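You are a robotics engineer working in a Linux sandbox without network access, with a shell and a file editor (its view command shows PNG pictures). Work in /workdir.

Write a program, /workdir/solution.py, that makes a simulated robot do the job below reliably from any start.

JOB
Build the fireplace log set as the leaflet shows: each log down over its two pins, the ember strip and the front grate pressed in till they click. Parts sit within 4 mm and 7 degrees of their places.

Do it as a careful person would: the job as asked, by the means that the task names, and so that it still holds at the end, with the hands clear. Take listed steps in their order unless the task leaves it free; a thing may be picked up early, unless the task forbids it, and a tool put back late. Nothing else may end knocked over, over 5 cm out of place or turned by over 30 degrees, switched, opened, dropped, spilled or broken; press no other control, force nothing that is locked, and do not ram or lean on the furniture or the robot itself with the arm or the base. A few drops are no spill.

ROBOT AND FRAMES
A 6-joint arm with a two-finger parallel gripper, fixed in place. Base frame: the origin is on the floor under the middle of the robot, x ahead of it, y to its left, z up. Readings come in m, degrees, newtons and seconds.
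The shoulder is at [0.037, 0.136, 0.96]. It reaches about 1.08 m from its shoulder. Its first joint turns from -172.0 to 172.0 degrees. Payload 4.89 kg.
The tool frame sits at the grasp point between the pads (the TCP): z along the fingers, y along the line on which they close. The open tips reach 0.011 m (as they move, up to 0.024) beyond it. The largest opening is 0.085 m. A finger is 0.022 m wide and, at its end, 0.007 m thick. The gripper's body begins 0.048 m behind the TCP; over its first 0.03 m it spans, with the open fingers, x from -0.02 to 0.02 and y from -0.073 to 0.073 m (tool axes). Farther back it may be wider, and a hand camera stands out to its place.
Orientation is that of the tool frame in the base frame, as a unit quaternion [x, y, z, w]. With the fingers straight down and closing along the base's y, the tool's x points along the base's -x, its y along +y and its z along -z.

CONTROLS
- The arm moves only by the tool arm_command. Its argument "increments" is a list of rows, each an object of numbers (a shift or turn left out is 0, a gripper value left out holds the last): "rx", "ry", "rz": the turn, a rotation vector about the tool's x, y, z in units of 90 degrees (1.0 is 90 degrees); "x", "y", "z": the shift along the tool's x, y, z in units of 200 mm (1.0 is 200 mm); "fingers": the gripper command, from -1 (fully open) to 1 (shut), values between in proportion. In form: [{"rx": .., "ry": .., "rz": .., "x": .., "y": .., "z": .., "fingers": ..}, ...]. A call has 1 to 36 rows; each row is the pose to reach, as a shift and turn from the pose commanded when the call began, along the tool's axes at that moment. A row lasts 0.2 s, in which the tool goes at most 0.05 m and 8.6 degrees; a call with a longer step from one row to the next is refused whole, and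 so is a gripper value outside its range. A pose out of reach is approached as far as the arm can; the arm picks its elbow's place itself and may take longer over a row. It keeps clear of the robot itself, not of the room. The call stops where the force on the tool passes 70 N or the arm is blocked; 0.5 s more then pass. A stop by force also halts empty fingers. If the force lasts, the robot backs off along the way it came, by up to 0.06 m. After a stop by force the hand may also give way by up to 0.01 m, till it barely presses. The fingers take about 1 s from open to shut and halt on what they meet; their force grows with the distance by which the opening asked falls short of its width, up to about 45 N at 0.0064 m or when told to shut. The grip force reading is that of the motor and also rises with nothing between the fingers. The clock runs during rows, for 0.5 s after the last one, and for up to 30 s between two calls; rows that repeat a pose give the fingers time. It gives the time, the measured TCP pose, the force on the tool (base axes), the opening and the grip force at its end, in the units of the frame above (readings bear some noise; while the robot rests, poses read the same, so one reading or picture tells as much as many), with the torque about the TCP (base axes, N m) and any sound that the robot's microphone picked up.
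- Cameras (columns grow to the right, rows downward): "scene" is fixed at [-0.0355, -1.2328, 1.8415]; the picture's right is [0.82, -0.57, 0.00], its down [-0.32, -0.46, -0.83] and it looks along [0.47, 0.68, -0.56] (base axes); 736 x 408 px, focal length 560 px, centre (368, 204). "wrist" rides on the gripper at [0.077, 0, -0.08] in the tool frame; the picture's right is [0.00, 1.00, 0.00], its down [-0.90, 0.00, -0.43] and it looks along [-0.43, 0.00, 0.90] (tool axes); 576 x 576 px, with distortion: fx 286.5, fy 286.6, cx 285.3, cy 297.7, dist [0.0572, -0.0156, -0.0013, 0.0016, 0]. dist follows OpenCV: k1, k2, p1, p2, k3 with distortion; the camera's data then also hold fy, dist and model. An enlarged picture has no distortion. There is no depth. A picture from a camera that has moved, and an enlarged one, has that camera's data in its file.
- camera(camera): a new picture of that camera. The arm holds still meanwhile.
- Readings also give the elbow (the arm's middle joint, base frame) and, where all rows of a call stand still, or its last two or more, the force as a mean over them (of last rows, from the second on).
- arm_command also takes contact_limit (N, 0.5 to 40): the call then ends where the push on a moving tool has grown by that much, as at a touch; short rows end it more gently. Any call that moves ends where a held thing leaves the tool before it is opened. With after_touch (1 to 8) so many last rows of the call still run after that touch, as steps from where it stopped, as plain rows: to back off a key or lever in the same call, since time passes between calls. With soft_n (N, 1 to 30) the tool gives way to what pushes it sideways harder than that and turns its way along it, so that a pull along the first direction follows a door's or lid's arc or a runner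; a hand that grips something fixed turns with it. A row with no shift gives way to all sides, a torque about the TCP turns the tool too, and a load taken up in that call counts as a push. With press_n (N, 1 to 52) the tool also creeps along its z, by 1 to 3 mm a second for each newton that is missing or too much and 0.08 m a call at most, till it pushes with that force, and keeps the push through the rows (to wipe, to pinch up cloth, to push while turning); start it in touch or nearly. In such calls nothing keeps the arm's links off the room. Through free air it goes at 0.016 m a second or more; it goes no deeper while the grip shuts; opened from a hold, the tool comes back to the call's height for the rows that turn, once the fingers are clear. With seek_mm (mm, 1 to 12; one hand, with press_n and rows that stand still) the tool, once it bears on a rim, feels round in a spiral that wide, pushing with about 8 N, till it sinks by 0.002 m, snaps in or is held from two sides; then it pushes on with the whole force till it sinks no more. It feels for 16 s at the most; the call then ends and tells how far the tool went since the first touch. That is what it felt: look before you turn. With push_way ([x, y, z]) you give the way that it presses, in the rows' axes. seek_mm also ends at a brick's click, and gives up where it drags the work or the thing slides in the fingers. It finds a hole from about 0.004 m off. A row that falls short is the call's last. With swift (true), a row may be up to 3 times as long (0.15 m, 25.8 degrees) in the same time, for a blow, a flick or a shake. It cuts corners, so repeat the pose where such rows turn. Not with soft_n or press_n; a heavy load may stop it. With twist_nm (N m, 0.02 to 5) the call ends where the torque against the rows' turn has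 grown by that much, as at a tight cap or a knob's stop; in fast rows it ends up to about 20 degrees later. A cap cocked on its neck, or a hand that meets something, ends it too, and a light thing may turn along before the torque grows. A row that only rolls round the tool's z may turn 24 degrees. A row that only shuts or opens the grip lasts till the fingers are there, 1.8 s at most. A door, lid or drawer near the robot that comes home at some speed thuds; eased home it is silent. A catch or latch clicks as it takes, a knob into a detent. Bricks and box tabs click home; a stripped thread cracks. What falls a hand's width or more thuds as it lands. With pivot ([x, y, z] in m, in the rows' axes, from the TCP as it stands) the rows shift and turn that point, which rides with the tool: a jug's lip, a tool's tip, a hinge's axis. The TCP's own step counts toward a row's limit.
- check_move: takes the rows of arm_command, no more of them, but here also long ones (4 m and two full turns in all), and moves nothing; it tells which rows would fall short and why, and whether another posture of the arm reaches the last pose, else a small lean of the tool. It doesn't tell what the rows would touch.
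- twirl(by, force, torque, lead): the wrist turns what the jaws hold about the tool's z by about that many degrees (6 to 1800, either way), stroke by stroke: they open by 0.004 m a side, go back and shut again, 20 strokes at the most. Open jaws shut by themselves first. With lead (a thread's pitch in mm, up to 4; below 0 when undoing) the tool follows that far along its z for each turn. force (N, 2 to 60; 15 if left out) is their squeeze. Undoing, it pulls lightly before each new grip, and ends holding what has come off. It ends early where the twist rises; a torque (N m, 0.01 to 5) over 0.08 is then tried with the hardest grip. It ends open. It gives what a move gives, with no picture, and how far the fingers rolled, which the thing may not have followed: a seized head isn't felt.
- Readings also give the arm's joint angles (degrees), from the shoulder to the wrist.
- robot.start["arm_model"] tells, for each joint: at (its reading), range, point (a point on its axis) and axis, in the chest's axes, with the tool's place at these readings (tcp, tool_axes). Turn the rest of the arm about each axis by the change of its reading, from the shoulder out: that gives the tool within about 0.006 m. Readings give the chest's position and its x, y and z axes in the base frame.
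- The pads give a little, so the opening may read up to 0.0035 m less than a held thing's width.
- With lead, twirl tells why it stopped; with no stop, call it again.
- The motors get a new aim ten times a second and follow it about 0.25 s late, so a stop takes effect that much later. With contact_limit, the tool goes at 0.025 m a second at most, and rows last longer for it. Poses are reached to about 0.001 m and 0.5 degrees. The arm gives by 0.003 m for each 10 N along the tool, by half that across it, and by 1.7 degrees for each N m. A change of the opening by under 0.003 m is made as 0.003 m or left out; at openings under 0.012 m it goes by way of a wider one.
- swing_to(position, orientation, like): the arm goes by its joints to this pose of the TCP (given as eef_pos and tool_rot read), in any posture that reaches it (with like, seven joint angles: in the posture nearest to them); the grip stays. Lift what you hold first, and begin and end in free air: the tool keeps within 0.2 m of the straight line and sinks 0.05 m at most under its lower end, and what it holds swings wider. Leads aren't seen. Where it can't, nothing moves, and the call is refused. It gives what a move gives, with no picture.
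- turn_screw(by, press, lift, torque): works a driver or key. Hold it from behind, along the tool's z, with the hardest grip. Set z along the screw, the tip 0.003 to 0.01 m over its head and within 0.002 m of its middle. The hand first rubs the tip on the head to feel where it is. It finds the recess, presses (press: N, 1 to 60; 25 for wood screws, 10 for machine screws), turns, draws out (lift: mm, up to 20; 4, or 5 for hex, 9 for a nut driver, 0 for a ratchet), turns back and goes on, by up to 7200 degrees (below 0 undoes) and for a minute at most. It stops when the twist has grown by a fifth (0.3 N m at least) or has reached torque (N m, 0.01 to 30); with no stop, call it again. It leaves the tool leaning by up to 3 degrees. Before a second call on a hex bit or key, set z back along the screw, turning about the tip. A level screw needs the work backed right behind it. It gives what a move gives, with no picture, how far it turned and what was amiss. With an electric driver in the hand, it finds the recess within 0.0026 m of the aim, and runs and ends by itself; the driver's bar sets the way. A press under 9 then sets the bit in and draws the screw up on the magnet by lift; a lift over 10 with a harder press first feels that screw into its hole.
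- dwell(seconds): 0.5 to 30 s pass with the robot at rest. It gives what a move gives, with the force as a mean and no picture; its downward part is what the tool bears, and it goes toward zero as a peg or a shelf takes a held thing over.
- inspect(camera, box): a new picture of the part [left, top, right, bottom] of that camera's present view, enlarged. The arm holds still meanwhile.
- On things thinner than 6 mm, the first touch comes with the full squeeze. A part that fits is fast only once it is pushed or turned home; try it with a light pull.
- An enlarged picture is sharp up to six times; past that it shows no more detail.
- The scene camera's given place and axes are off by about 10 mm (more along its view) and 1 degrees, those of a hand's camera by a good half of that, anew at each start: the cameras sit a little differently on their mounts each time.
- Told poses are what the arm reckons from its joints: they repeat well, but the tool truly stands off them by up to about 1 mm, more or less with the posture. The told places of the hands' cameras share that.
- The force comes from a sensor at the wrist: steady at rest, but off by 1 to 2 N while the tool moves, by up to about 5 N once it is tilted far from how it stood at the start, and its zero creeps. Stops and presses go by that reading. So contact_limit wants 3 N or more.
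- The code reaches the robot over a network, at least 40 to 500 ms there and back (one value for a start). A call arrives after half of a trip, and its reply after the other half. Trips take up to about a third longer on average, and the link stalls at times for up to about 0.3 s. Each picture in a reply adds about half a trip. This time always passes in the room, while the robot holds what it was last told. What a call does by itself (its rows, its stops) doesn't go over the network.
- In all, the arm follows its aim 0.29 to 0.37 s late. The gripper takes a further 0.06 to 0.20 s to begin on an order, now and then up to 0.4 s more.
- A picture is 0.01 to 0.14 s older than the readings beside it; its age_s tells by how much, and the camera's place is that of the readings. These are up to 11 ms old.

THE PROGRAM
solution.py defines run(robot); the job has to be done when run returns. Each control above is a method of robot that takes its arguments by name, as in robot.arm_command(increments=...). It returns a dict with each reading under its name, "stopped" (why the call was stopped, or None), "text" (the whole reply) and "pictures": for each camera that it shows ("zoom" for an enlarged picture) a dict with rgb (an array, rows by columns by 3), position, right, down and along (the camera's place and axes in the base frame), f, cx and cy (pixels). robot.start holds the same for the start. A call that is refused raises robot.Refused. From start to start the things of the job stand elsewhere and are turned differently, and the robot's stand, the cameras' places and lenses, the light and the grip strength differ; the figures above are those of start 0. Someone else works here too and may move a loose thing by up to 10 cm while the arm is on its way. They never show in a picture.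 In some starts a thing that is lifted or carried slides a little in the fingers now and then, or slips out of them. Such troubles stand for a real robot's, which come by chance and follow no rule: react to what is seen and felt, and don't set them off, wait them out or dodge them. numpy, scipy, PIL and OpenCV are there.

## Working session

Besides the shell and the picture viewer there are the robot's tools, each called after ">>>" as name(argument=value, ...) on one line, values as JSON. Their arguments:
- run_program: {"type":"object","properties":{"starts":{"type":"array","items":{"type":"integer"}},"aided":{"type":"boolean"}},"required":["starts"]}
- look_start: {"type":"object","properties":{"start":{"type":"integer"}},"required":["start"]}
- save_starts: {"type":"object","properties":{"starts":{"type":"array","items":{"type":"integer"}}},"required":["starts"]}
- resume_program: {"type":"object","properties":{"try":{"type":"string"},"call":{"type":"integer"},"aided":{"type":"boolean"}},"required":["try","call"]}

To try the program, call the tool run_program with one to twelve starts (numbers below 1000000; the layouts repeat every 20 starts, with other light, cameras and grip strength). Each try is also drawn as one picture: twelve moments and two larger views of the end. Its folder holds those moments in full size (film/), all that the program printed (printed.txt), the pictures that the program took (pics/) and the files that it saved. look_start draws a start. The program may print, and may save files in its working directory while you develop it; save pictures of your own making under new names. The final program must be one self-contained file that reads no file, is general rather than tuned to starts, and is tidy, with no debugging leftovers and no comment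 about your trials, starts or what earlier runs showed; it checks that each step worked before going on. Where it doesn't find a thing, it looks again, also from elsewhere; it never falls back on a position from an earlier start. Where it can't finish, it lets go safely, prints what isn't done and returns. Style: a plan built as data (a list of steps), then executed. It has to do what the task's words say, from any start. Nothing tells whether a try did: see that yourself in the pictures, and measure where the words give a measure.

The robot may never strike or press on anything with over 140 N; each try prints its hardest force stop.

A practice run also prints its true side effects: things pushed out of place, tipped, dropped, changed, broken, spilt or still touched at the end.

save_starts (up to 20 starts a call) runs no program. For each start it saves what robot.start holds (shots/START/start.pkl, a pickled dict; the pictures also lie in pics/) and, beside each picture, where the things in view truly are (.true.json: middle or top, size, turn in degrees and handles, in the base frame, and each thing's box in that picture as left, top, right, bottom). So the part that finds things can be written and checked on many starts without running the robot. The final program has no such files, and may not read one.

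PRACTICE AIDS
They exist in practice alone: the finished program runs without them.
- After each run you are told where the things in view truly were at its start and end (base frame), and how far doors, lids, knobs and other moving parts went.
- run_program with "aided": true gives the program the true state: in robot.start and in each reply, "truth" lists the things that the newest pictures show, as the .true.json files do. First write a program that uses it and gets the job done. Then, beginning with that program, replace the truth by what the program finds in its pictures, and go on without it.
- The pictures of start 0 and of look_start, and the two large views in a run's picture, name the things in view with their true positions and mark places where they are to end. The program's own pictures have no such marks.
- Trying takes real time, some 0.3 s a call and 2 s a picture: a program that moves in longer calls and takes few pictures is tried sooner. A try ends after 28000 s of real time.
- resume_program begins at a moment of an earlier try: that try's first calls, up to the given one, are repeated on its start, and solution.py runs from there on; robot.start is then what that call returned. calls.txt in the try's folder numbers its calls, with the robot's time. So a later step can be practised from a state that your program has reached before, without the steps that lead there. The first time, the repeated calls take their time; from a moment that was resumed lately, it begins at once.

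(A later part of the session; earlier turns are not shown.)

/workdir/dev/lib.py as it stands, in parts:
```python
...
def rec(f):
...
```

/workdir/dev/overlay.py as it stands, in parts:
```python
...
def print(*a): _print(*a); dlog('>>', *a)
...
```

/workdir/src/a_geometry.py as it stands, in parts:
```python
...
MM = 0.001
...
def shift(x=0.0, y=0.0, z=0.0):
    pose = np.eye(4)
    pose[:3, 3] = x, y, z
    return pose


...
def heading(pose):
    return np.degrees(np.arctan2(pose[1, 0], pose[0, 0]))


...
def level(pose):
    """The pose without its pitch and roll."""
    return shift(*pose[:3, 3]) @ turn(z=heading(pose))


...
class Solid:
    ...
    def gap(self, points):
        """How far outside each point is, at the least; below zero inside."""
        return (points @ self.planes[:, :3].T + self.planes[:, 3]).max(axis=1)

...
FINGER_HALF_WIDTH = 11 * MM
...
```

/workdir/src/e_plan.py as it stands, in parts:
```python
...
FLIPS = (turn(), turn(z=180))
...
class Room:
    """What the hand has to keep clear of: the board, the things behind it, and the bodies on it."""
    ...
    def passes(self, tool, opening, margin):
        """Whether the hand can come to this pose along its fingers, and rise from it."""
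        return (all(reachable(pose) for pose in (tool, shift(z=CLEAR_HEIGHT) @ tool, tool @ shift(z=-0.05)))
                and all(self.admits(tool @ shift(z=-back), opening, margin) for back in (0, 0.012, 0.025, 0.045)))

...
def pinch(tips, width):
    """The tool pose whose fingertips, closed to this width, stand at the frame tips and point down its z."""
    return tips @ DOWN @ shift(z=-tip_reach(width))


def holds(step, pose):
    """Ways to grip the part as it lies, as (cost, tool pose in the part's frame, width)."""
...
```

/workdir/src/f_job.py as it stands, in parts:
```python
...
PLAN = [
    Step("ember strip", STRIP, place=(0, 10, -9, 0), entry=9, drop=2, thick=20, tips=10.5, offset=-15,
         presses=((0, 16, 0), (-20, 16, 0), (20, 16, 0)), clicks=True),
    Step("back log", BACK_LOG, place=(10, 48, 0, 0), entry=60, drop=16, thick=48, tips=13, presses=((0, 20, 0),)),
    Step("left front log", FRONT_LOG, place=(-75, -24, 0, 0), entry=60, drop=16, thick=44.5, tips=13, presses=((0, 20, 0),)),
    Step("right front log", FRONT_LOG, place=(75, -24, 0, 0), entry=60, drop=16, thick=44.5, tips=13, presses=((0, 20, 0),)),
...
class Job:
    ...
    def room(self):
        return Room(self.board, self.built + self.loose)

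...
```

```bash
cd /workdir; cat build.sh; cat dev/overlay.py; cat dev/drop.py; cat dev/lib.py; cat dev/summ.py; cat dev/show.py; ls runs | tail -30; ls shots | head -50
```

```text
#!/bin/bash
cd /workdir; out=solution.py; : > $out
for f in src/[a-f]_*.py; do python3 -c "import sys;print(open('$f').read().strip('\n')+'\n\n')" >> $out; done
python3 -c "s=open('$out').read().rstrip('\n')+'\n';open('$out','w').write(s)"
for x in "$@"; do cat dev/$x.py >> $out; done
python3 -m pyflakes $out 2>/dev/null; python3 -c "import ast;ast.parse(open('$out').read())"; wc -l $out


# ======== development overlay
import pickle, time
np.set_printoptions(precision=1, suppress=True, linewidth=200)
NAMES = {BED: 'log bed', BACK_LOG: 'back log', FRONT_LOG: 'front log', BIRCH_LOG: 'birch log', CHARRED_LOG: 'charred log', STRIP: 'ember strip', GRATE: 'front grate'}
LOG = []
def dlog(*a):
    LOG.append(' '.join(str(x) for x in a)); open('dev.txt', 'a').write(LOG[-1] + '\n')
_init = Picture.__init__
def _keep(self, data, position, opening, mount):
    _init(self, data, position, opening, mount); self.raw = dict(data, eef=np.array(position), grip=opening, truth=_keep.truth)
_keep.truth = None
Picture.__init__ = _keep
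class Spy:
    def __init__(s, r): s.r = r; s.start = r.start; s.Refused = r.Refused; s.n = 0
    def arm_command(s, **k):
        s.n += 1; r = s.r.arm_command(**k)
        extra = [x for x in r['text'].split('\n') if not x.startswith(('clock','eef_pos','tool_rot','contact_force','torque','grip_','joint','elbow','chest','mean force','stops so far')) and 'changed by as much' not in x]
        if extra: dlog('   call', s.n, r['clock'], extra)
        return r
    def inspect(s, **k):
        s.n += 1; r = s.r.inspect(**k); _keep.truth = r.get('truth'); return r
def describe(job, pose):
    e = inverse(pose if job.bed is None else job.bed) @ pose
    return f"{e[:3, 3] / MM} h{heading(e):.1f} p{pitch(e):.1f} r{roll(e):.1f}"
def trace(job, tag, shape, pose, score, pictures):
    n = job.arm.robot.n; more = ''
    if tag == 'held':
        e = inverse(job.held) @ pose; more = f'slid {e[:3, 3] / MM} {rotation_vector(e)} w{job.arm.opening / MM:.1f}'
    truth = pictures and pictures[-1].raw['truth']
    ts = [t for t in truth or [] if t['name'] == NAMES[shape]]
    if ts:
        t = min(ts, key=lambda t: np.linalg.norm(np.array(t['centre']) - pose[:3, 3]))
        bulk = np.concatenate([s.corners for s in shape.bulk]); c = apply(pose, (bulk.min(0) + bulk.max(0)) / 2)
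        more += f" | err {(c - t['centre']) / MM} {wrap(heading(pose) - t['yaw'], 180):.1f} tilt {t['tilt']}"
    dlog(n, f"{job.arm.reply['clock']:.0f}s", tag, NAMES[shape], f'{score:.2f}', describe(job, pose), more)
    if pictures:
        pickle.dump(dict(tag=tag, name=NAMES[shape], pose=pose, expected=job.held if tag == 'held' else None, bed=pose if job.bed is None else job.bed, error=job.arm.mount.error, wood=job.arm.mount.wood,
                         built=[(NAMES[s], p) for s, p in (job.built if job.bed is not None else [])], loose=[(NAMES[s], p) for s, p in job.loose], pictures=[p.raw for p in pictures]), open(f'{n:03d}_{tag}.pkl', 'wb'))
def trace_stop(job, left):
    a = job.arm
    dlog(a.robot.n, '  left', round(left / MM, 1), 'F', apply(turn(z=-heading(job.bed)), a.force), 'T', apply(turn(z=-heading(job.bed)), a.reply['torque']) * 100, describe(job, job.held) if a.holding else '')
Job.trace, Job.trace_stop = trace, trace_stop
_feel = Job.feel
def feel(job, goal, touch=6):
    left = _feel(job, goal, touch)
    if left > 1.5 * MM: dlog(job.arm.robot.n, '  feel', round(left / MM, 1), 'F', job.arm.force, 'tool', describe(job, job.arm.pose @ DOWN), 'w', round(job.arm.opening / MM, 1))
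    return left
Job.feel = feel
_survey = Job.survey
def survey(job, stations):
    pictures = _survey(job, stations)
    dlog(job.arm.robot.n, 'survey', ' ; '.join(f"{NAMES[s][:7]} {(inverse(job.bed) @ p)[0, 3] / MM:.0f},{(inverse(job.bed) @ p)[1, 3] / MM:.0f} r{roll(p):.0f}" for s, p in job.loose))
    pickle.dump(dict(tag='survey', bed=job.bed, error=job.arm.mount.error, wood=job.arm.mount.wood, built=[(NAMES[s], p) for s, p in job.built], loose=[(NAMES[s], p) for s, p in job.loose], step=PLAN.index(job.step), board=job.board, pictures=[p.raw for p in pictures]), open(f'{job.arm.robot.n:03d}_survey.pkl', 'wb'))
    return pictures
Job.survey = survey
_print = print
def print(*a): _print(*a); dlog('>>', *a)
_run = run
def run(robot):
    t0 = time.process_time(); _run(Spy(robot)); dlog('cpu', round(time.process_time() - t0))

# practice only: lets each part fall once on its way to the bed
_insert, _send = Job.insert, Arm.send
DROP = dict(armed=False, seen=set(), rng=None)
def insert(job):
    if DROP['rng'] is None: DROP['rng'] = np.random.default_rng(int(abs(job.bed[0, 3]) * 1e7) % 100000)
    if job.step not in DROP['seen'] and seating(job.step, job.bed, job.hold, job.arm.holding, Room(job.board, job.built)):
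        DROP['seen'].add(job.step); DROP['armed'] = True
    return _insert(job)
def send(arm, rows, goal, **options):
    if DROP['armed'] and np.linalg.norm((goal - arm.aim)[:2, 3]) > 0.015:
        DROP['armed'] = False
        k = int(DROP['rng'].uniform(0.0, 1.0) * (len(rows) - 2))
        rows = [dict(r) for r in rows[:k + 3]]
        for r in rows[k:]: r['fingers'] = float(1 - 2 * (arm.holding + 0.016) / FULL_OPENING)
        arm.reply = arm.robot.arm_command(increments=rows); arm.aim = arm.pose; arm.holding = 0
        raise Setback("dropped on purpose")
    return _send(arm, rows, goal, **options)
Job.insert, Arm.send = insert, send
_locate = Job.locate
def locate(job):
    DROP['fails'] = DROP.get('fails', 0) + 1 if DROP.get('step') is job.step else 0
    DROP['step'] = job.step
    if DROP['fails'] > 5: raise SystemExit
    return _locate(job)
Job.locate = locate
def print(*a):
    dlog('>>', *a)
    if 'purpose' not in a[0]: _print(*a)
_run2 = run
def run(robot):
    try: _run2(robot)
    except SystemExit: _print('gave up')
import glob,pickle,sys,time
for f in sorted(glob.glob('/workdir/src/[a-f]_*.py')): exec(compile(open(f).read(),f,'exec'))
np.set_printoptions(precision=2, suppress=True, linewidth=170)
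def load(f): return pickle.load(open(f,'rb'))
def board_points(bed): return apply(bed,np.c_[np.mgrid[-.39:.39:.006,-.15:.15:.006].reshape(2,-1).T,np.full(130*50,-.02)])
def pic(f,mount,bed=None):
    d=load(f); p=Picture(d,d['eef'],d['grip'],mount); p.raw=d
    if bed is not None: p.balance(board_points(bed))
    return p
SH={'log bed':BED,'back log':BACK_LOG,'front log':FRONT_LOG,'birch log':BIRCH_LOG,'charred log':CHARRED_LOG,'ember strip':STRIP,'front grate':GRATE}
def draw(p,items,size=None):
    im=(255*np.clip(p.rgb[...,::-1],0,1)**.7).astype(np.uint8).copy()
    for shape,pose in items:
        pts=apply(pose,outline(shape,apply(inverse(pose),p.eye))[0]); h=p.hidden(pts,[])
        for uv,hh in zip(p.project(pts),h):
            if np.abs(uv).max()<3000: cv2.circle(im,tuple(np.round(uv*8).astype(int)),10,(255,0,0) if hh else (0,255,0),-1,cv2.LINE_AA,3)
    return im if size is None else cv2.resize(im,(size,size),interpolation=cv2.INTER_AREA)
def grid(ims,cols,f='/workdir/pics/m.png'):
    ims=list(ims)
    while len(ims)%cols: ims.append(ims[0]*0)
    cv2.imwrite(f,np.vstack([np.hstack(ims[i:i+cols]) for i in range(0,len(ims),cols)]))
STARTS=[40,41,44,45,46,47,52,53,55,56]
def rec(f):
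    d=load(f); m=Mount(); m.error=d['error']; m.wood=d['wood']
    d['P']=[]
    for r in d['pictures']:
        p=Picture(r,r['eef'],r['grip'],m); p.raw=r; p.balance(apply(d['bed']@shift(z=-.02),BOARD_POINTS)); d['P'].append(p)
    d['built']=[(SH[n],p) for n,p in d['built']]; d['loose']=[(SH[n],p) for n,p in d['loose']]
    if 'name' in d: d['shape']=SH[d['name']]
    return d
import sys,glob,re
for d in sorted(glob.glob(f'/workdir/runs/{sys.argv[1]}_*'),key=lambda x:int(x.split('start')[1])):
    try: L=open(d+'/dev.txt').read().split('\n')
    except FileNotFoundError: continue
    print('==',d.split('/')[-1])
    for l in L:
        m=re.search(r'slid \[(.*?)\] \[(.*?)\]',l); e=re.search(r'err \[(.*?)\]',l)
        big=m and (max(abs(float(x)) for x in m[1].split())>2.5 or max(abs(float(x)) for x in m[2].split())>2.5)
        bad=e and max(abs(float(x)) for x in e[1].split())>2.6
        if big or bad or l.startswith('>>') and 'is built' not in l or ('call' in l and 'snap' not in l) or ' lay ' in l or ' shove ' in l: print('  ',re.sub(r' +',' ',l)[:190].replace('; the commanded pose is now the measured one',''))
from lib import *
cols,size=int(sys.argv[1]),int(sys.argv[2]); ims=[]
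for a in sys.argv[3:]:
    run,s,n,*k=a.split(':')
    f=sorted(glob.glob(f'../runs/{run}_start{s}/{n}*.pkl'))[-1]; d=rec(f)
    for i in (map(int,k[0]) if k else range(len(d['P']))):
        im=draw(d['P'][i],[(d['shape'],d['pose'])] if 'shape' in d else d['loose'],size); cv2.putText(im,s+' '+f.split('/')[-1][:-4],(3,14),0,.5,(0,255,255),1); ims.append(im)
grid(ims,cols)
015_start72
015_start73
016_start73
017_start73
018_start73
019_start73
020_start73
021_start73
022_start73
023_start60
023_start62
023_start63
023_start64
023_start65
023_start67
023_start72
023_start73
023_start75
024_start73
025_start73
026_start73
027_start73
028_start101
028_start108
028_start109
028_start110
028_start111
028_start114
028_start116
028_start117
0
1
10
11
12
13
14
15
16
17
18
19
2
3
4
5
6
7
8
9
```

View /workdir/start0/pics/000_scene.png

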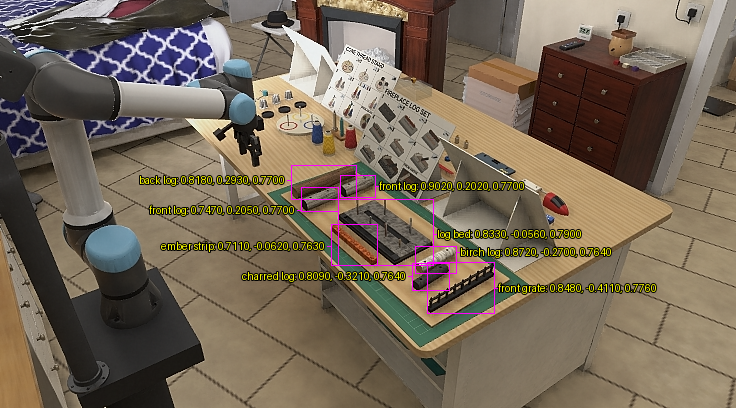

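```bash
cd /workdir; grep -h "reach" runs/*/dev.txt | sed 's/[0-9.]\+/N/g' | sort | uniq -c | sort -rn | head; for s in 101 108 114 109; do echo == $s; grep -v "^   call" runs/028_start$s/dev.txt | cut -c1-190 | head -30; done
```

```text
     42    call N N ['out of reach, approached as far as the arm can: row N (row N: joint N at its end (N is at the shoulder); short by N m and N degrees)']
      1 >> ember strip: the arm doesn't reach there
== 101
24 41s found log bed 0.77 [ 0. -0.  0.] h-0.0 p-0.0 r0.0  | err [ 0.3  1.4 -0.7] -0.4 tilt 0
29 51s bed log bed 0.70 [ 0.4  0.3 -0. ] h0.0 p0.0 r-0.0 
29 survey ember s -0,-122 r-0 ; charred 292,-45 r-0 ; front l -265,-75 r-1 ; front l -255,81 r-0 ; front g 355,0 r-0 ; back lo -351,0 r3 ; birch l 215,30 r-1
35 64s examine ember strip 1.92 [   0.2 -122.6  -10. ] h0.0 p-0.0 r0.0  | err [-0.3  1.  -0.8] -0.4 tilt 0
38 70s last ember strip 1.96 [   0.  -122.7  -10. ] h0.0 p-0.0 r0.0  | err [-0.4  1.2 -0.8] -0.4 tilt 0
43 79s grasp ember strip 0.00 [   0.2 -122.6  -10. ] h0.0 p-0.0 r0.0  | err [-1.3  1.  -0.8] 0.6 tilt 0
45 82s held ember strip 0.92 [   0.3 -123.2   19.3] h0.1 p0.0 r-0.1 slid [-0. -0. -0.] [-0.1  0.1  0. ] w20.0 | err [-0.9 -0.1 -1.4] 0.7 tilt 0
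>> ember strip: dropped on purpose
52 96s bed log bed 0.51 [ 0.   0.4 -0. ] h-0.0 p-0.0 r0.0 
52 survey ember s 1,7 r-4 ; charred 292,-45 r0 ; front l -265,-75 r-0 ; front l -255,80 r-1 ; front g 357,2 r-0 ; back lo -351,0 r3 ; birch l 215,30 r-1
58 109s examine ember strip 1.80 [ 2.4 10.5 -4. ] h0.0 p-0.0 r-180.0  | err [  2.8  -2.1 -13.7] -0.3 tilt 131
>> ember strip: there is no way to grip it
64 118s bed log bed 0.52 [-0.4  0.3 -0. ] h-0.0 p-0.0 r0.0 
64 survey ember s -1,7 r-5 ; charred 292,-46 r1 ; front l -265,-75 r-0 ; front l -255,80 r-0 ; front g 357,2 r-0 ; back lo -351,0 r3 ; birch l 215,30 r-1
70 132s examine ember strip 1.74 [-3.9 10.3 -4. ] h0.0 p-0.0 r-180.0  | err [  2.7   4.3 -13.7] -0.3 tilt 131
>> ember strip: there is no way to grip it
76 141s bed log bed 0.52 [-0.5  0.3 -0. ] h0.1 p-0.0 r-0.0 
76 survey ember s 0,6 r-6 ; charred 292,-45 r1 ; front l -265,-75 r0 ; front l -255,80 r-0 ; front g 356,2 r-0 ; back lo -351,0 r0 ; birch l 215,30 r-1
82 155s examine ember strip 1.79 [ 2.6 10.3 -4. ] h0.1 p-0.0 r-180.0  | err [  2.6  -2.2 -13.7] -0.3 tilt 131
>> ember strip: there is no way to grip it
88 164s bed log bed 0.51 [-0.3  0.5 -0. ] h0.0 p-0.0 r-0.0 
88 survey ember s 0,7 r-5 ; charred 292,-46 r0 ; front l -265,-75 r-0 ; front l -255,81 r-0 ; front g 357,1 r-0 ; back lo -350,0 r1 ; birch l 215,30 r-0
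94 178s examine ember strip 1.80 [ 1.8 10.2 -4. ] h0.1 p-0.0 r-180.0  | err [  2.5  -1.4 -13.7] -0.3 tilt 131
>> ember strip: there is no way to grip it
100 187s bed log bed 0.50 [-0.1  0.4 -0. ] h-0.0 p-0.0 r-0.0 
100 survey ember s 0,7 r-5 ; charred 292,-45 r0 ; front l -265,-75 r-0 ; front l -255,81 r0 ; front g 357,1 r-0 ; back lo -351,0 r3 ; birch l 216,30 r-0
106 201s examine ember strip 1.79 [ 2.2 10.4 -4. ] h0.1 p-0.0 r-180.0  | err [  2.7  -1.9 -13.7] -0.3 tilt 131
>> ember strip: there is no way to grip it
== 108
24 43s found log bed 0.81 [0. 0. 0.] h0.0 p0.0 r0.0  | err [ 0.   0.3 -0.5] -0.6 tilt 0
29 54s bed log bed 0.75 [-0.1 -0.1  0. ] h0.0 p-0.0 r-0.0 
29 survey ember s -0,-122 r180 ; charred 286,-30 r-3 ; front l -265,-75 r-0 ; front l -255,79 r-1 ; birch l 216,31 r-0 ; back lo -351,-1 r3 ; front g 355,0 r-0
35 67s examine ember strip 1.90 [   0.3 -122.   -10. ] h-0.0 p-0.0 r-0.0  | err [ 0.1  0.1 -0.5] -0.6 tilt 0
38 74s last ember strip 1.94 [   0.8 -121.8  -10. ] h0.0 p-0.0 r-0.0  | err [ 0.3 -0.4 -0.5] -0.5 tilt 0
43 84s grasp ember strip 0.00 [   0.3 -122.   -10. ] h-0.0 p-0.0 r-0.0  | err [-0.9  0.1 -0.5] -0.6 tilt 0
45 87s held ember strip 0.92 [   0.1 -122.8   19.5] h0.0 p-0.1 r0.0 slid [0. 0. 0.] [ 0.  -0.1  0. ] w19.8 | err [-0.8  0.3 -1. ] 0.4 tilt 0
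>> ember strip: dropped on purpose
52 102s bed log bed 0.55 [-0.1  0.2  0. ] h-0.1 p-0.0 r0.0 
52 survey ember s -0,8 r-3 ; charred 285,-29 r-3 ; front l -255,80 r-0 ; front l -265,-75 r-1 ; front g 355,1 r-0 ; back lo -351,-0 r3 ; birch l 215,31 r0
58 117s examine ember strip 1.80 [0.4 9.9 3.7] h0.0 p0.2 r-144.6  | err [-0.3  0.  -5.2] -0.5 tilt 54
>> ember strip: there is no way to grip it
64 128s bed log bed 0.57 [0.2 0.  0. ] h0.0 p0.0 r-0.0 
64 survey ember s 1,9 r-6 ; charred 286,-30 r-3 ; front l -265,-76 r-1 ; front l -255,79 r-1 ; front g 355,1 r-0 ; back lo -351,-1 r3 ; birch l 215,30 r-4
70 143s examine ember strip 1.80 [0.2 9.9 3.7] h0.0 p0.2 r-144.9  | err [-0.4  0.2 -5.2] -0.5 tilt 54
>> ember strip: there is no way to grip it
76 154s bed log bed 0.56 [0.1 0.1 0. ] h-0.0 p0.0 r-0.0 
76 survey ember s -0,8 r-5 ; charred 286,-29 r-3 ; front l -265,-76 r-1 ; front l -255,80 r-0 ; front g 355,1 r-0 ; back lo -351,-1 r3 ; birch l 215,30 r-1
82 170s examine ember strip 1.80 [0.3 9.8 3.8] h0.0 p0.2 r-144.7  | err [-0.4  0.1 -5.2] -0.5 tilt 54
>> ember strip: there is no way to grip it
88 180s bed log bed 0.55 [-0.1 -0.1  0. ] h0.0 p-0.0 r-0.0 
88 survey ember s -0,8 r-3 ; charred 286,-30 r-3 ; front l -265,-76 r-1 ; front l -255,79 r-0 ; front g 355,0 r-0 ; back lo -351,-1 r3 ; birch l 215,30 r-1
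94 196s examine ember strip 1.78 [ 0.4 10.   3.5] h0.0 p0.3 r-145.1  | err [-0.3  0.  -5.4] -0.5 tilt 54
>> ember strip: there is no way to grip it
100 206s bed log bed 0.56 [-0.1 -0.1  0. ] h-0.0 p-0.0 r0.0 
100 survey ember s -0,8 r-3 ; charred 285,-30 r-3 ; front l -265,-75 r-0 ; front l -255,79 r-0 ; front g 355,1 r-0 ; back lo -351,-1 r2 ; birch l 215,30 r-4
106 221s examine ember strip 1.74 [0.7 9.6 4.3] h0.0 p0.1 r-145.2  | err [-0.6 -0.3 -4.6] -0.6 tilt 54
>> ember strip: there is no way to grip it
== 114
24 43s found log bed 0.80 [ 0. -0.  0.] h0.0 p0.0 r0.0  | err [0.9 0.  0.4] -0.2 tilt 0
29 53s bed log bed 0.73 [0.7 0.  0. ] h-0.0 p-0.0 r0.0 
29 survey ember s -0,-122 r0 ; charred 286,-29 r-3 ; front l -255,79 r-0 ; front l -265,-75 r-0 ; back lo -387,-2 r2 ; front g 355,1 r-0 ; birch l 215,31 r-0
35 67s examine ember strip 1.89 [   0.  -122.1  -10. ] h-0.0 p-0.0 r-0.0  | err [-0.1  0.6  0.4] -0.2 tilt 0
38 73s last ember strip 1.96 [   0.3 -122.2  -10. ] h-0.0 p-0.0 r-0.0  | err [-0.2  0.3  0.4] -0.2 tilt 0
43 83s grasp ember strip 0.00 [   0.  -122.1  -10. ] h-0.0 p-0.0 r-0.0  | err [-1.1  0.6  0.4] -0.2 tilt 0
45 86s held ember strip 0.91 [   0.1 -122.5   19.8] h-0.0 p0.0 r-0.1 slid [-0. -0. -0.] [-0.1  0.  -0. ] w20.1 | err [-0.6  0.5  0.2] -0.2 tilt 0
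>> ember strip: dropped on purpose
52 100s bed log bed 0.65 [ 0.5 -0.2  0. ] h0.0 p-0.0 r0.0 
52 survey ember s 2,-49 r4 ; charred 286,-29 r-3 ; front l -255,80 r-1 ; front l -265,-75 r-1 ; front g 355,1 r-0 ; back lo -387,-2 r2 ; birch l 216,31 r-1
58 115s examine ember strip 1.66 [  5.9 -48.2  -4. ] h-1.2 p-0.0 r180.0  | err [  0.6  -4.9 -19.6] -0.4 tilt 0
>> ember strip: there is no way to grip it
64 125s bed log bed 0.66 [0.3 0.  0. ] h0.0 p-0.0 r0.0 
64 survey ember s 1,-48 r4 ; charred 285,-29 r-3 ; front l -255,80 r-1 ; front l -265,-75 r-1 ; front g 355,1 r-0 ; back lo -387,-2 r2 ; birch l 215,31 r0
70 139s examine ember strip 1.66 [ -0.3 -48.2  -4. ] h-1.3 p-0.0 r180.0  | err [  0.7   1.3 -19.6] -0.5 tilt 0
>> ember strip: there is no way to grip it
76 149s bed log bed 0.66 [ 0.6 -0.3  0. ] h0.0 p0.0 r0.0 
76 survey ember s 2,-49 r4 ; charred 286,-30 r-3 ; front l -255,80 r-1 ; front l -265,-75 r-0 ; front g 355,0 r-0 ; back lo -387,-2 r2 ; birch l 216,30 r-1
82 163s examine ember strip 1.69 [  6.1 -48.4  -4. ] h-1.3 p-0.0 r180.0  | err [  0.4  -5.1 -19.6] -0.5 tilt 0
>> ember strip: there is no way to grip it
88 173s bed log bed 0.67 [ 0.5 -0.2  0. ] h0.0 p-0.0 r0.0 
88 survey ember s 2,-49 r4 ; charred 285,-29 r0 ; front l -255,80 r-1 ; front l -265,-75 r-1 ; front g 355,1 r-0 ; back lo -388,-2 r2 ; birch l 215,31 r-1
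94 188s examine ember strip 1.67 [  6.1 -48.3  -4. ] h-1.3 p-0.0 r180.0  | err [  0.5  -5.1 -19.6] -0.5 tilt 0
>> ember strip: there is no way to grip it
100 197s bed log bed 0.64 [ 0.3 -0.3  0. ] h0.0 p0.0 r-0.0 
100 survey ember s 3,-48 r4 ; charred 285,-30 r-3 ; front l -255,80 r-1 ; front l -265,-75 r-0 ; front g 355,0 r-0 ; back lo -387,-2 r2 ; birch l 215,30 r-3
106 212s examine ember strip 1.67 [  6.2 -48.3  -4. ] h-1.3 p-0.0 r180.0  | err [  0.5  -5.2 -19.6] -0.5 tilt 0
>> ember strip: there is no way to grip it
== 109
24 40s found log bed 0.78 [0. 0. 0.] h-0.0 p0.0 r-0.0  | err [-0.3 -0.  -0.6] 0.4 tilt 0
29 50s bed log bed 0.76 [ 0.5  0.2 -0. ] h0.1 p-0.0 r-0.0 
29 survey ember s 1,-122 r-0 ; charred 286,-30 r-2 ; front l -265,-75 r-1 ; front l -255,81 r-0 ; front g 355,0 r-0 ; back lo -373,5 r2 ; birch l 215,30 r-0
35 64s examine ember strip 1.86 [  -0.2 -121.9  -10. ] h0.0 p-0.0 r0.0  | err [-0.1  0.5 -0.6] 0.5 tilt 0
38 70s last ember strip 1.95 [   0.  -122.1  -10.1] h0.0 p-0.0 r0.0  | err [-0.3  0.3 -0.6] 0.5 tilt 0
43 79s grasp ember strip 0.00 [  -0.2 -121.9  -10. ] h0.0 p-0.0 r0.0  | err [-0.1  0.5 -0.6] -0.5 tilt 0
45 82s held ember strip 0.94 [  -0.2 -121.7   19.8] h0.1 p-0.0 r0.0 slid [-0.  0. -0.] [-0.  0.  0.] w19.9 | err [ 0.1  0.5 -0.7] -0.5 tilt 0
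>> ember strip: dropped on purpose
52 95s bed log bed 0.72 [ 0.3  0.4 -0. ] h0.0 p-0.0 r0.0 
52 survey ember s -2,-88 r-4 ; charred 286,-30 r-3 ; front l -265,-75 r-1 ; front l -255,80 r-1 ; back lo -373,5 r2 ; front g 355,0 r-0 ; birch l 215,31 r-0
58 110s examine ember strip 1.87 [ -0.5 -89.  -10. ] h-0.5 p-0.0 r0.0  | err [-0.3 -0.1 -0.6] -0.1 tilt 0
>> ember strip: there is no way to grip it
64 121s bed log bed 0.71 [ 0.4  0.2 -0. ] h-0.0 p-0.0 r0.0 
64 survey ember s -1,-88 r-3 ; charred 285,-30 r1 ; front l -265,-75 r-0 ; front l -255,80 r-1 ; back lo -373,5 r2 ; front g 355,0 r-0 ; birch l 216,30 r0
70 135s examine ember strip 1.86 [ -0.7 -89.  -10. ] h-0.5 p-0.0 r0.0  | err [-0.2  0.1 -0.6] -0.1 tilt 0
>> ember strip: there is no way to grip it
76 146s bed log bed 0.72 [ 0.4  0.3 -0. ] h-0.0 p-0.0 r0.0 
76 survey ember s -1,-88 r-3 ; charred 286,-30 r-2 ; front l -265,-75 r-1 ; front l -255,80 r-1 ; back lo -373,5 r2 ; front g 355,0 r-0 ; birch l 216,31 r-0
82 160s examine ember strip 1.87 [ -0.8 -88.9 -10. ] h-0.6 p-0.0 r0.0  | err [-0.2  0.2 -0.6] -0.1 tilt 0
>> ember strip: there is no way to grip it
88 170s bed log bed 0.73 [ 0.4  0.4 -0. ] h0.0 p-0.0 r0.0 
88 survey ember s 1,-88 r-3 ; charred 286,-29 r-3 ; front l -265,-75 r-1 ; front l -255,80 r-1 ; front g 355,1 r-0 ; back lo -374,5 r2 ; birch l 215,31 r-0
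94 185s examine ember strip 1.87 [ -0.7 -89.1 -10. ] h-0.6 p-0.0 r0.0  | err [-0.4  0.1 -0.6] -0.1 tilt 0
>> ember strip: there is no way to grip it
100 196s bed log bed 0.72 [ 0.3  0.4 -0. ] h0.0 p-0.0 r0.0 
100 survey ember s -0,-88 r-3 ; charred 286,-30 r-3 ; front l -265,-75 r-1 ; front l -255,80 r-1 ; back lo -374,5 r2 ; front g 355,1 r-0 ; birch l 215,31 r-0
106 210s examine ember strip 1.88 [ -0.6 -89.  -10. ] h-0.5 p-0.0 r0.0  | err [-0.2  0.  -0.6] -0.1 tilt 0
>> ember strip: there is no way to grip it
```

```bash
cd /workdir/dev; python3 show.py 3 480 028:108:058 028:101:058 028:114:058
```

```text
(no output)
```

View /workdir/pics/m.png

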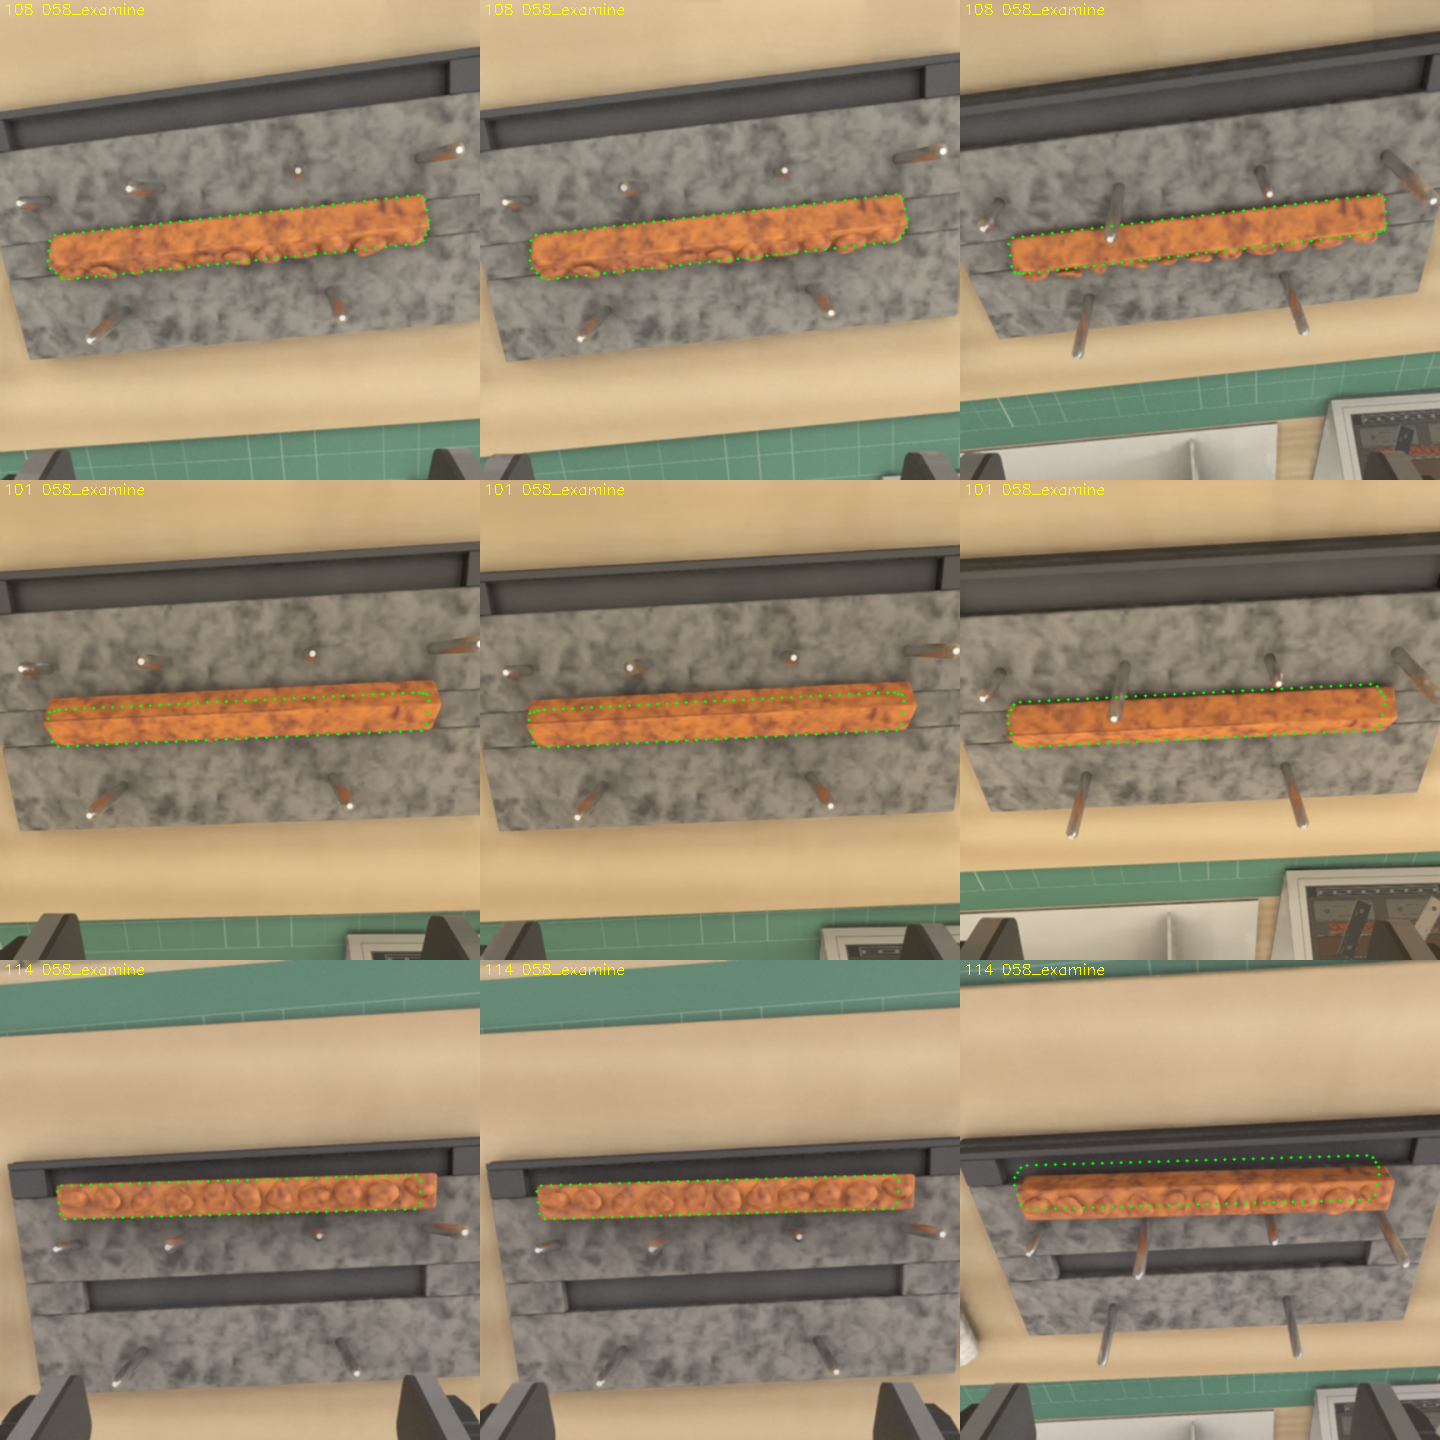

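```bash
cd /workdir/dev; ls ../runs/028_start111/*examine* | tail -3; grep -v "^   call" ../runs/028_start111/dev.txt | cut -c1-190 | tail -9; cat > t20.py <<'E'
from lib import *
for f,k in (('028_start109/058_examine',0),):
    d=rec(f'../runs/{f}.pkl'); board=level(d['bed'])@shift(z=-.02); room=Room(board,d['built']+d['loose']); step=PLAN[k]; shape=step.shape; pose=d['pose']
    least_gap = min(room.gap(shape, pose), 4 * MM) - 1 * MM; print(least_gap)
    options = sorted(holds(step, pose), key=lambda option: option[0])[:25]
    for way, forward, flip in itertools.product(np.arange(0.04, 0.2, 0.02), FLIPS, FLIPS[:1]):
        frame = level(pose) @ forward
        lane = [shift(*frame[:3, 0] * share) @ pose for share in np.arange(way, 0, -0.01)]
        tips = frame @ shift(-shape.length / 2 - FINGER_HALF_WIDTH, 0, -0.25 * shape.height)
        print(round(way,2),round(heading(frame)),all(room.gap(shape, place) > least_gap for place in lane),[[int(room.passes(pinch(tips @ shift(x) @ fl, 0), 0, 2 * MM)) for x in np.linspace(-7 * MM, way, 5)] for fl in FLIPS],any(room.passes(lane[0] @ hold @ turned, width + 0.012, 4 * MM) for _, hold, width in options for turned in FLIPS))
E
python3 t20.py; python3 show.py 3 480 028:109:058 028:111:1*examine 2>&1 | tail -1
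```

```text
../runs/028_start111/203_examine.pkl
../runs/028_start111/215_examine.pkl
../runs/028_start111/227_examine.pkl
>> back log: there is no way to grip it
209 505s bed log bed 0.65 [-0.2  0.1 -0. ] h0.0 p-0.0 r-0.0 
209 survey back lo -318,9 r-1 ; charred 286,-31 r-3 ; front l -257,77 r-1 ; front l -265,-78 r-1 ; front g 355,-1 r-0 ; birch l 216,28 r-4
215 521s examine back log 1.46 [-316.4    8.4   -0. ] h87.3 p-0.0 r0.2  | err [-0.8 -0.2 -0.5] -0.4 tilt 0
>> back log: there is no way to grip it
221 537s bed log bed 0.65 [-0.1  0.1 -0. ] h-0.1 p0.0 r0.0 
221 survey back lo -315,8 r-2 ; charred 286,-32 r-3 ; front l -256,78 r-1 ; front l -265,-78 r-1 ; front g 355,-1 r-0 ; birch l 215,28 r-1
227 555s examine back log 1.43 [-315.9    8.5    0.1] h87.4 p-0.0 r-0.9  | err [-0.6 -0.7 -0.4] -0.3 tilt 0
>> back log: there is no way to grip it
0.00045354885985564677
0.04 -92 True [[0, 0, 1, 1, 1], [0, 0, 1, 1, 1]] False
0.04 88 True [[1, 1, 1, 1, 1], [1, 1, 1, 1, 1]] False
0.06 -92 True [[0, 1, 1, 1, 1], [0, 1, 1, 1, 1]] False
0.06 88 False [[1, 1, 1, 1, 1], [1, 1, 1, 1, 1]] False
0.08 -92 True [[0, 1, 1, 1, 1], [0, 1, 1, 1, 1]] False
0.08 88 False [[1, 1, 1, 1, 1], [1, 1, 1, 1, 1]] False
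0.1 -92 True [[0, 1, 1, 1, 1], [0, 1, 1, 1, 1]] False
0.1 88 False [[1, 1, 1, 1, 1], [1, 1, 1, 1, 1]] True
0.12 -92 True [[0, 1, 1, 1, 1], [0, 1, 1, 1, 1]] False
0.12 88 False [[1, 1, 1, 1, 1], [1, 1, 1, 1, 1]] True
0.14 -92 True [[0, 1, 1, 1, 1], [0, 1, 1, 1, 1]] True
0.14 88 False [[1, 1, 1, 1, 1], [1, 1, 1, 1, 1]] True
0.16 -92 True [[0, 1, 1, 1, 1], [0, 1, 1, 1, 1]] True
0.16 88 False [[1, 1, 1, 1, 1], [1, 1, 1, 1, 1]] True
0.18 -92 True [[0, 1, 1, 1, 1], [0, 1, 1, 1, 1]] True
0.18 88 False [[1, 1, 1, 1, 1], [1, 1, 1, 1, 1]] True
```

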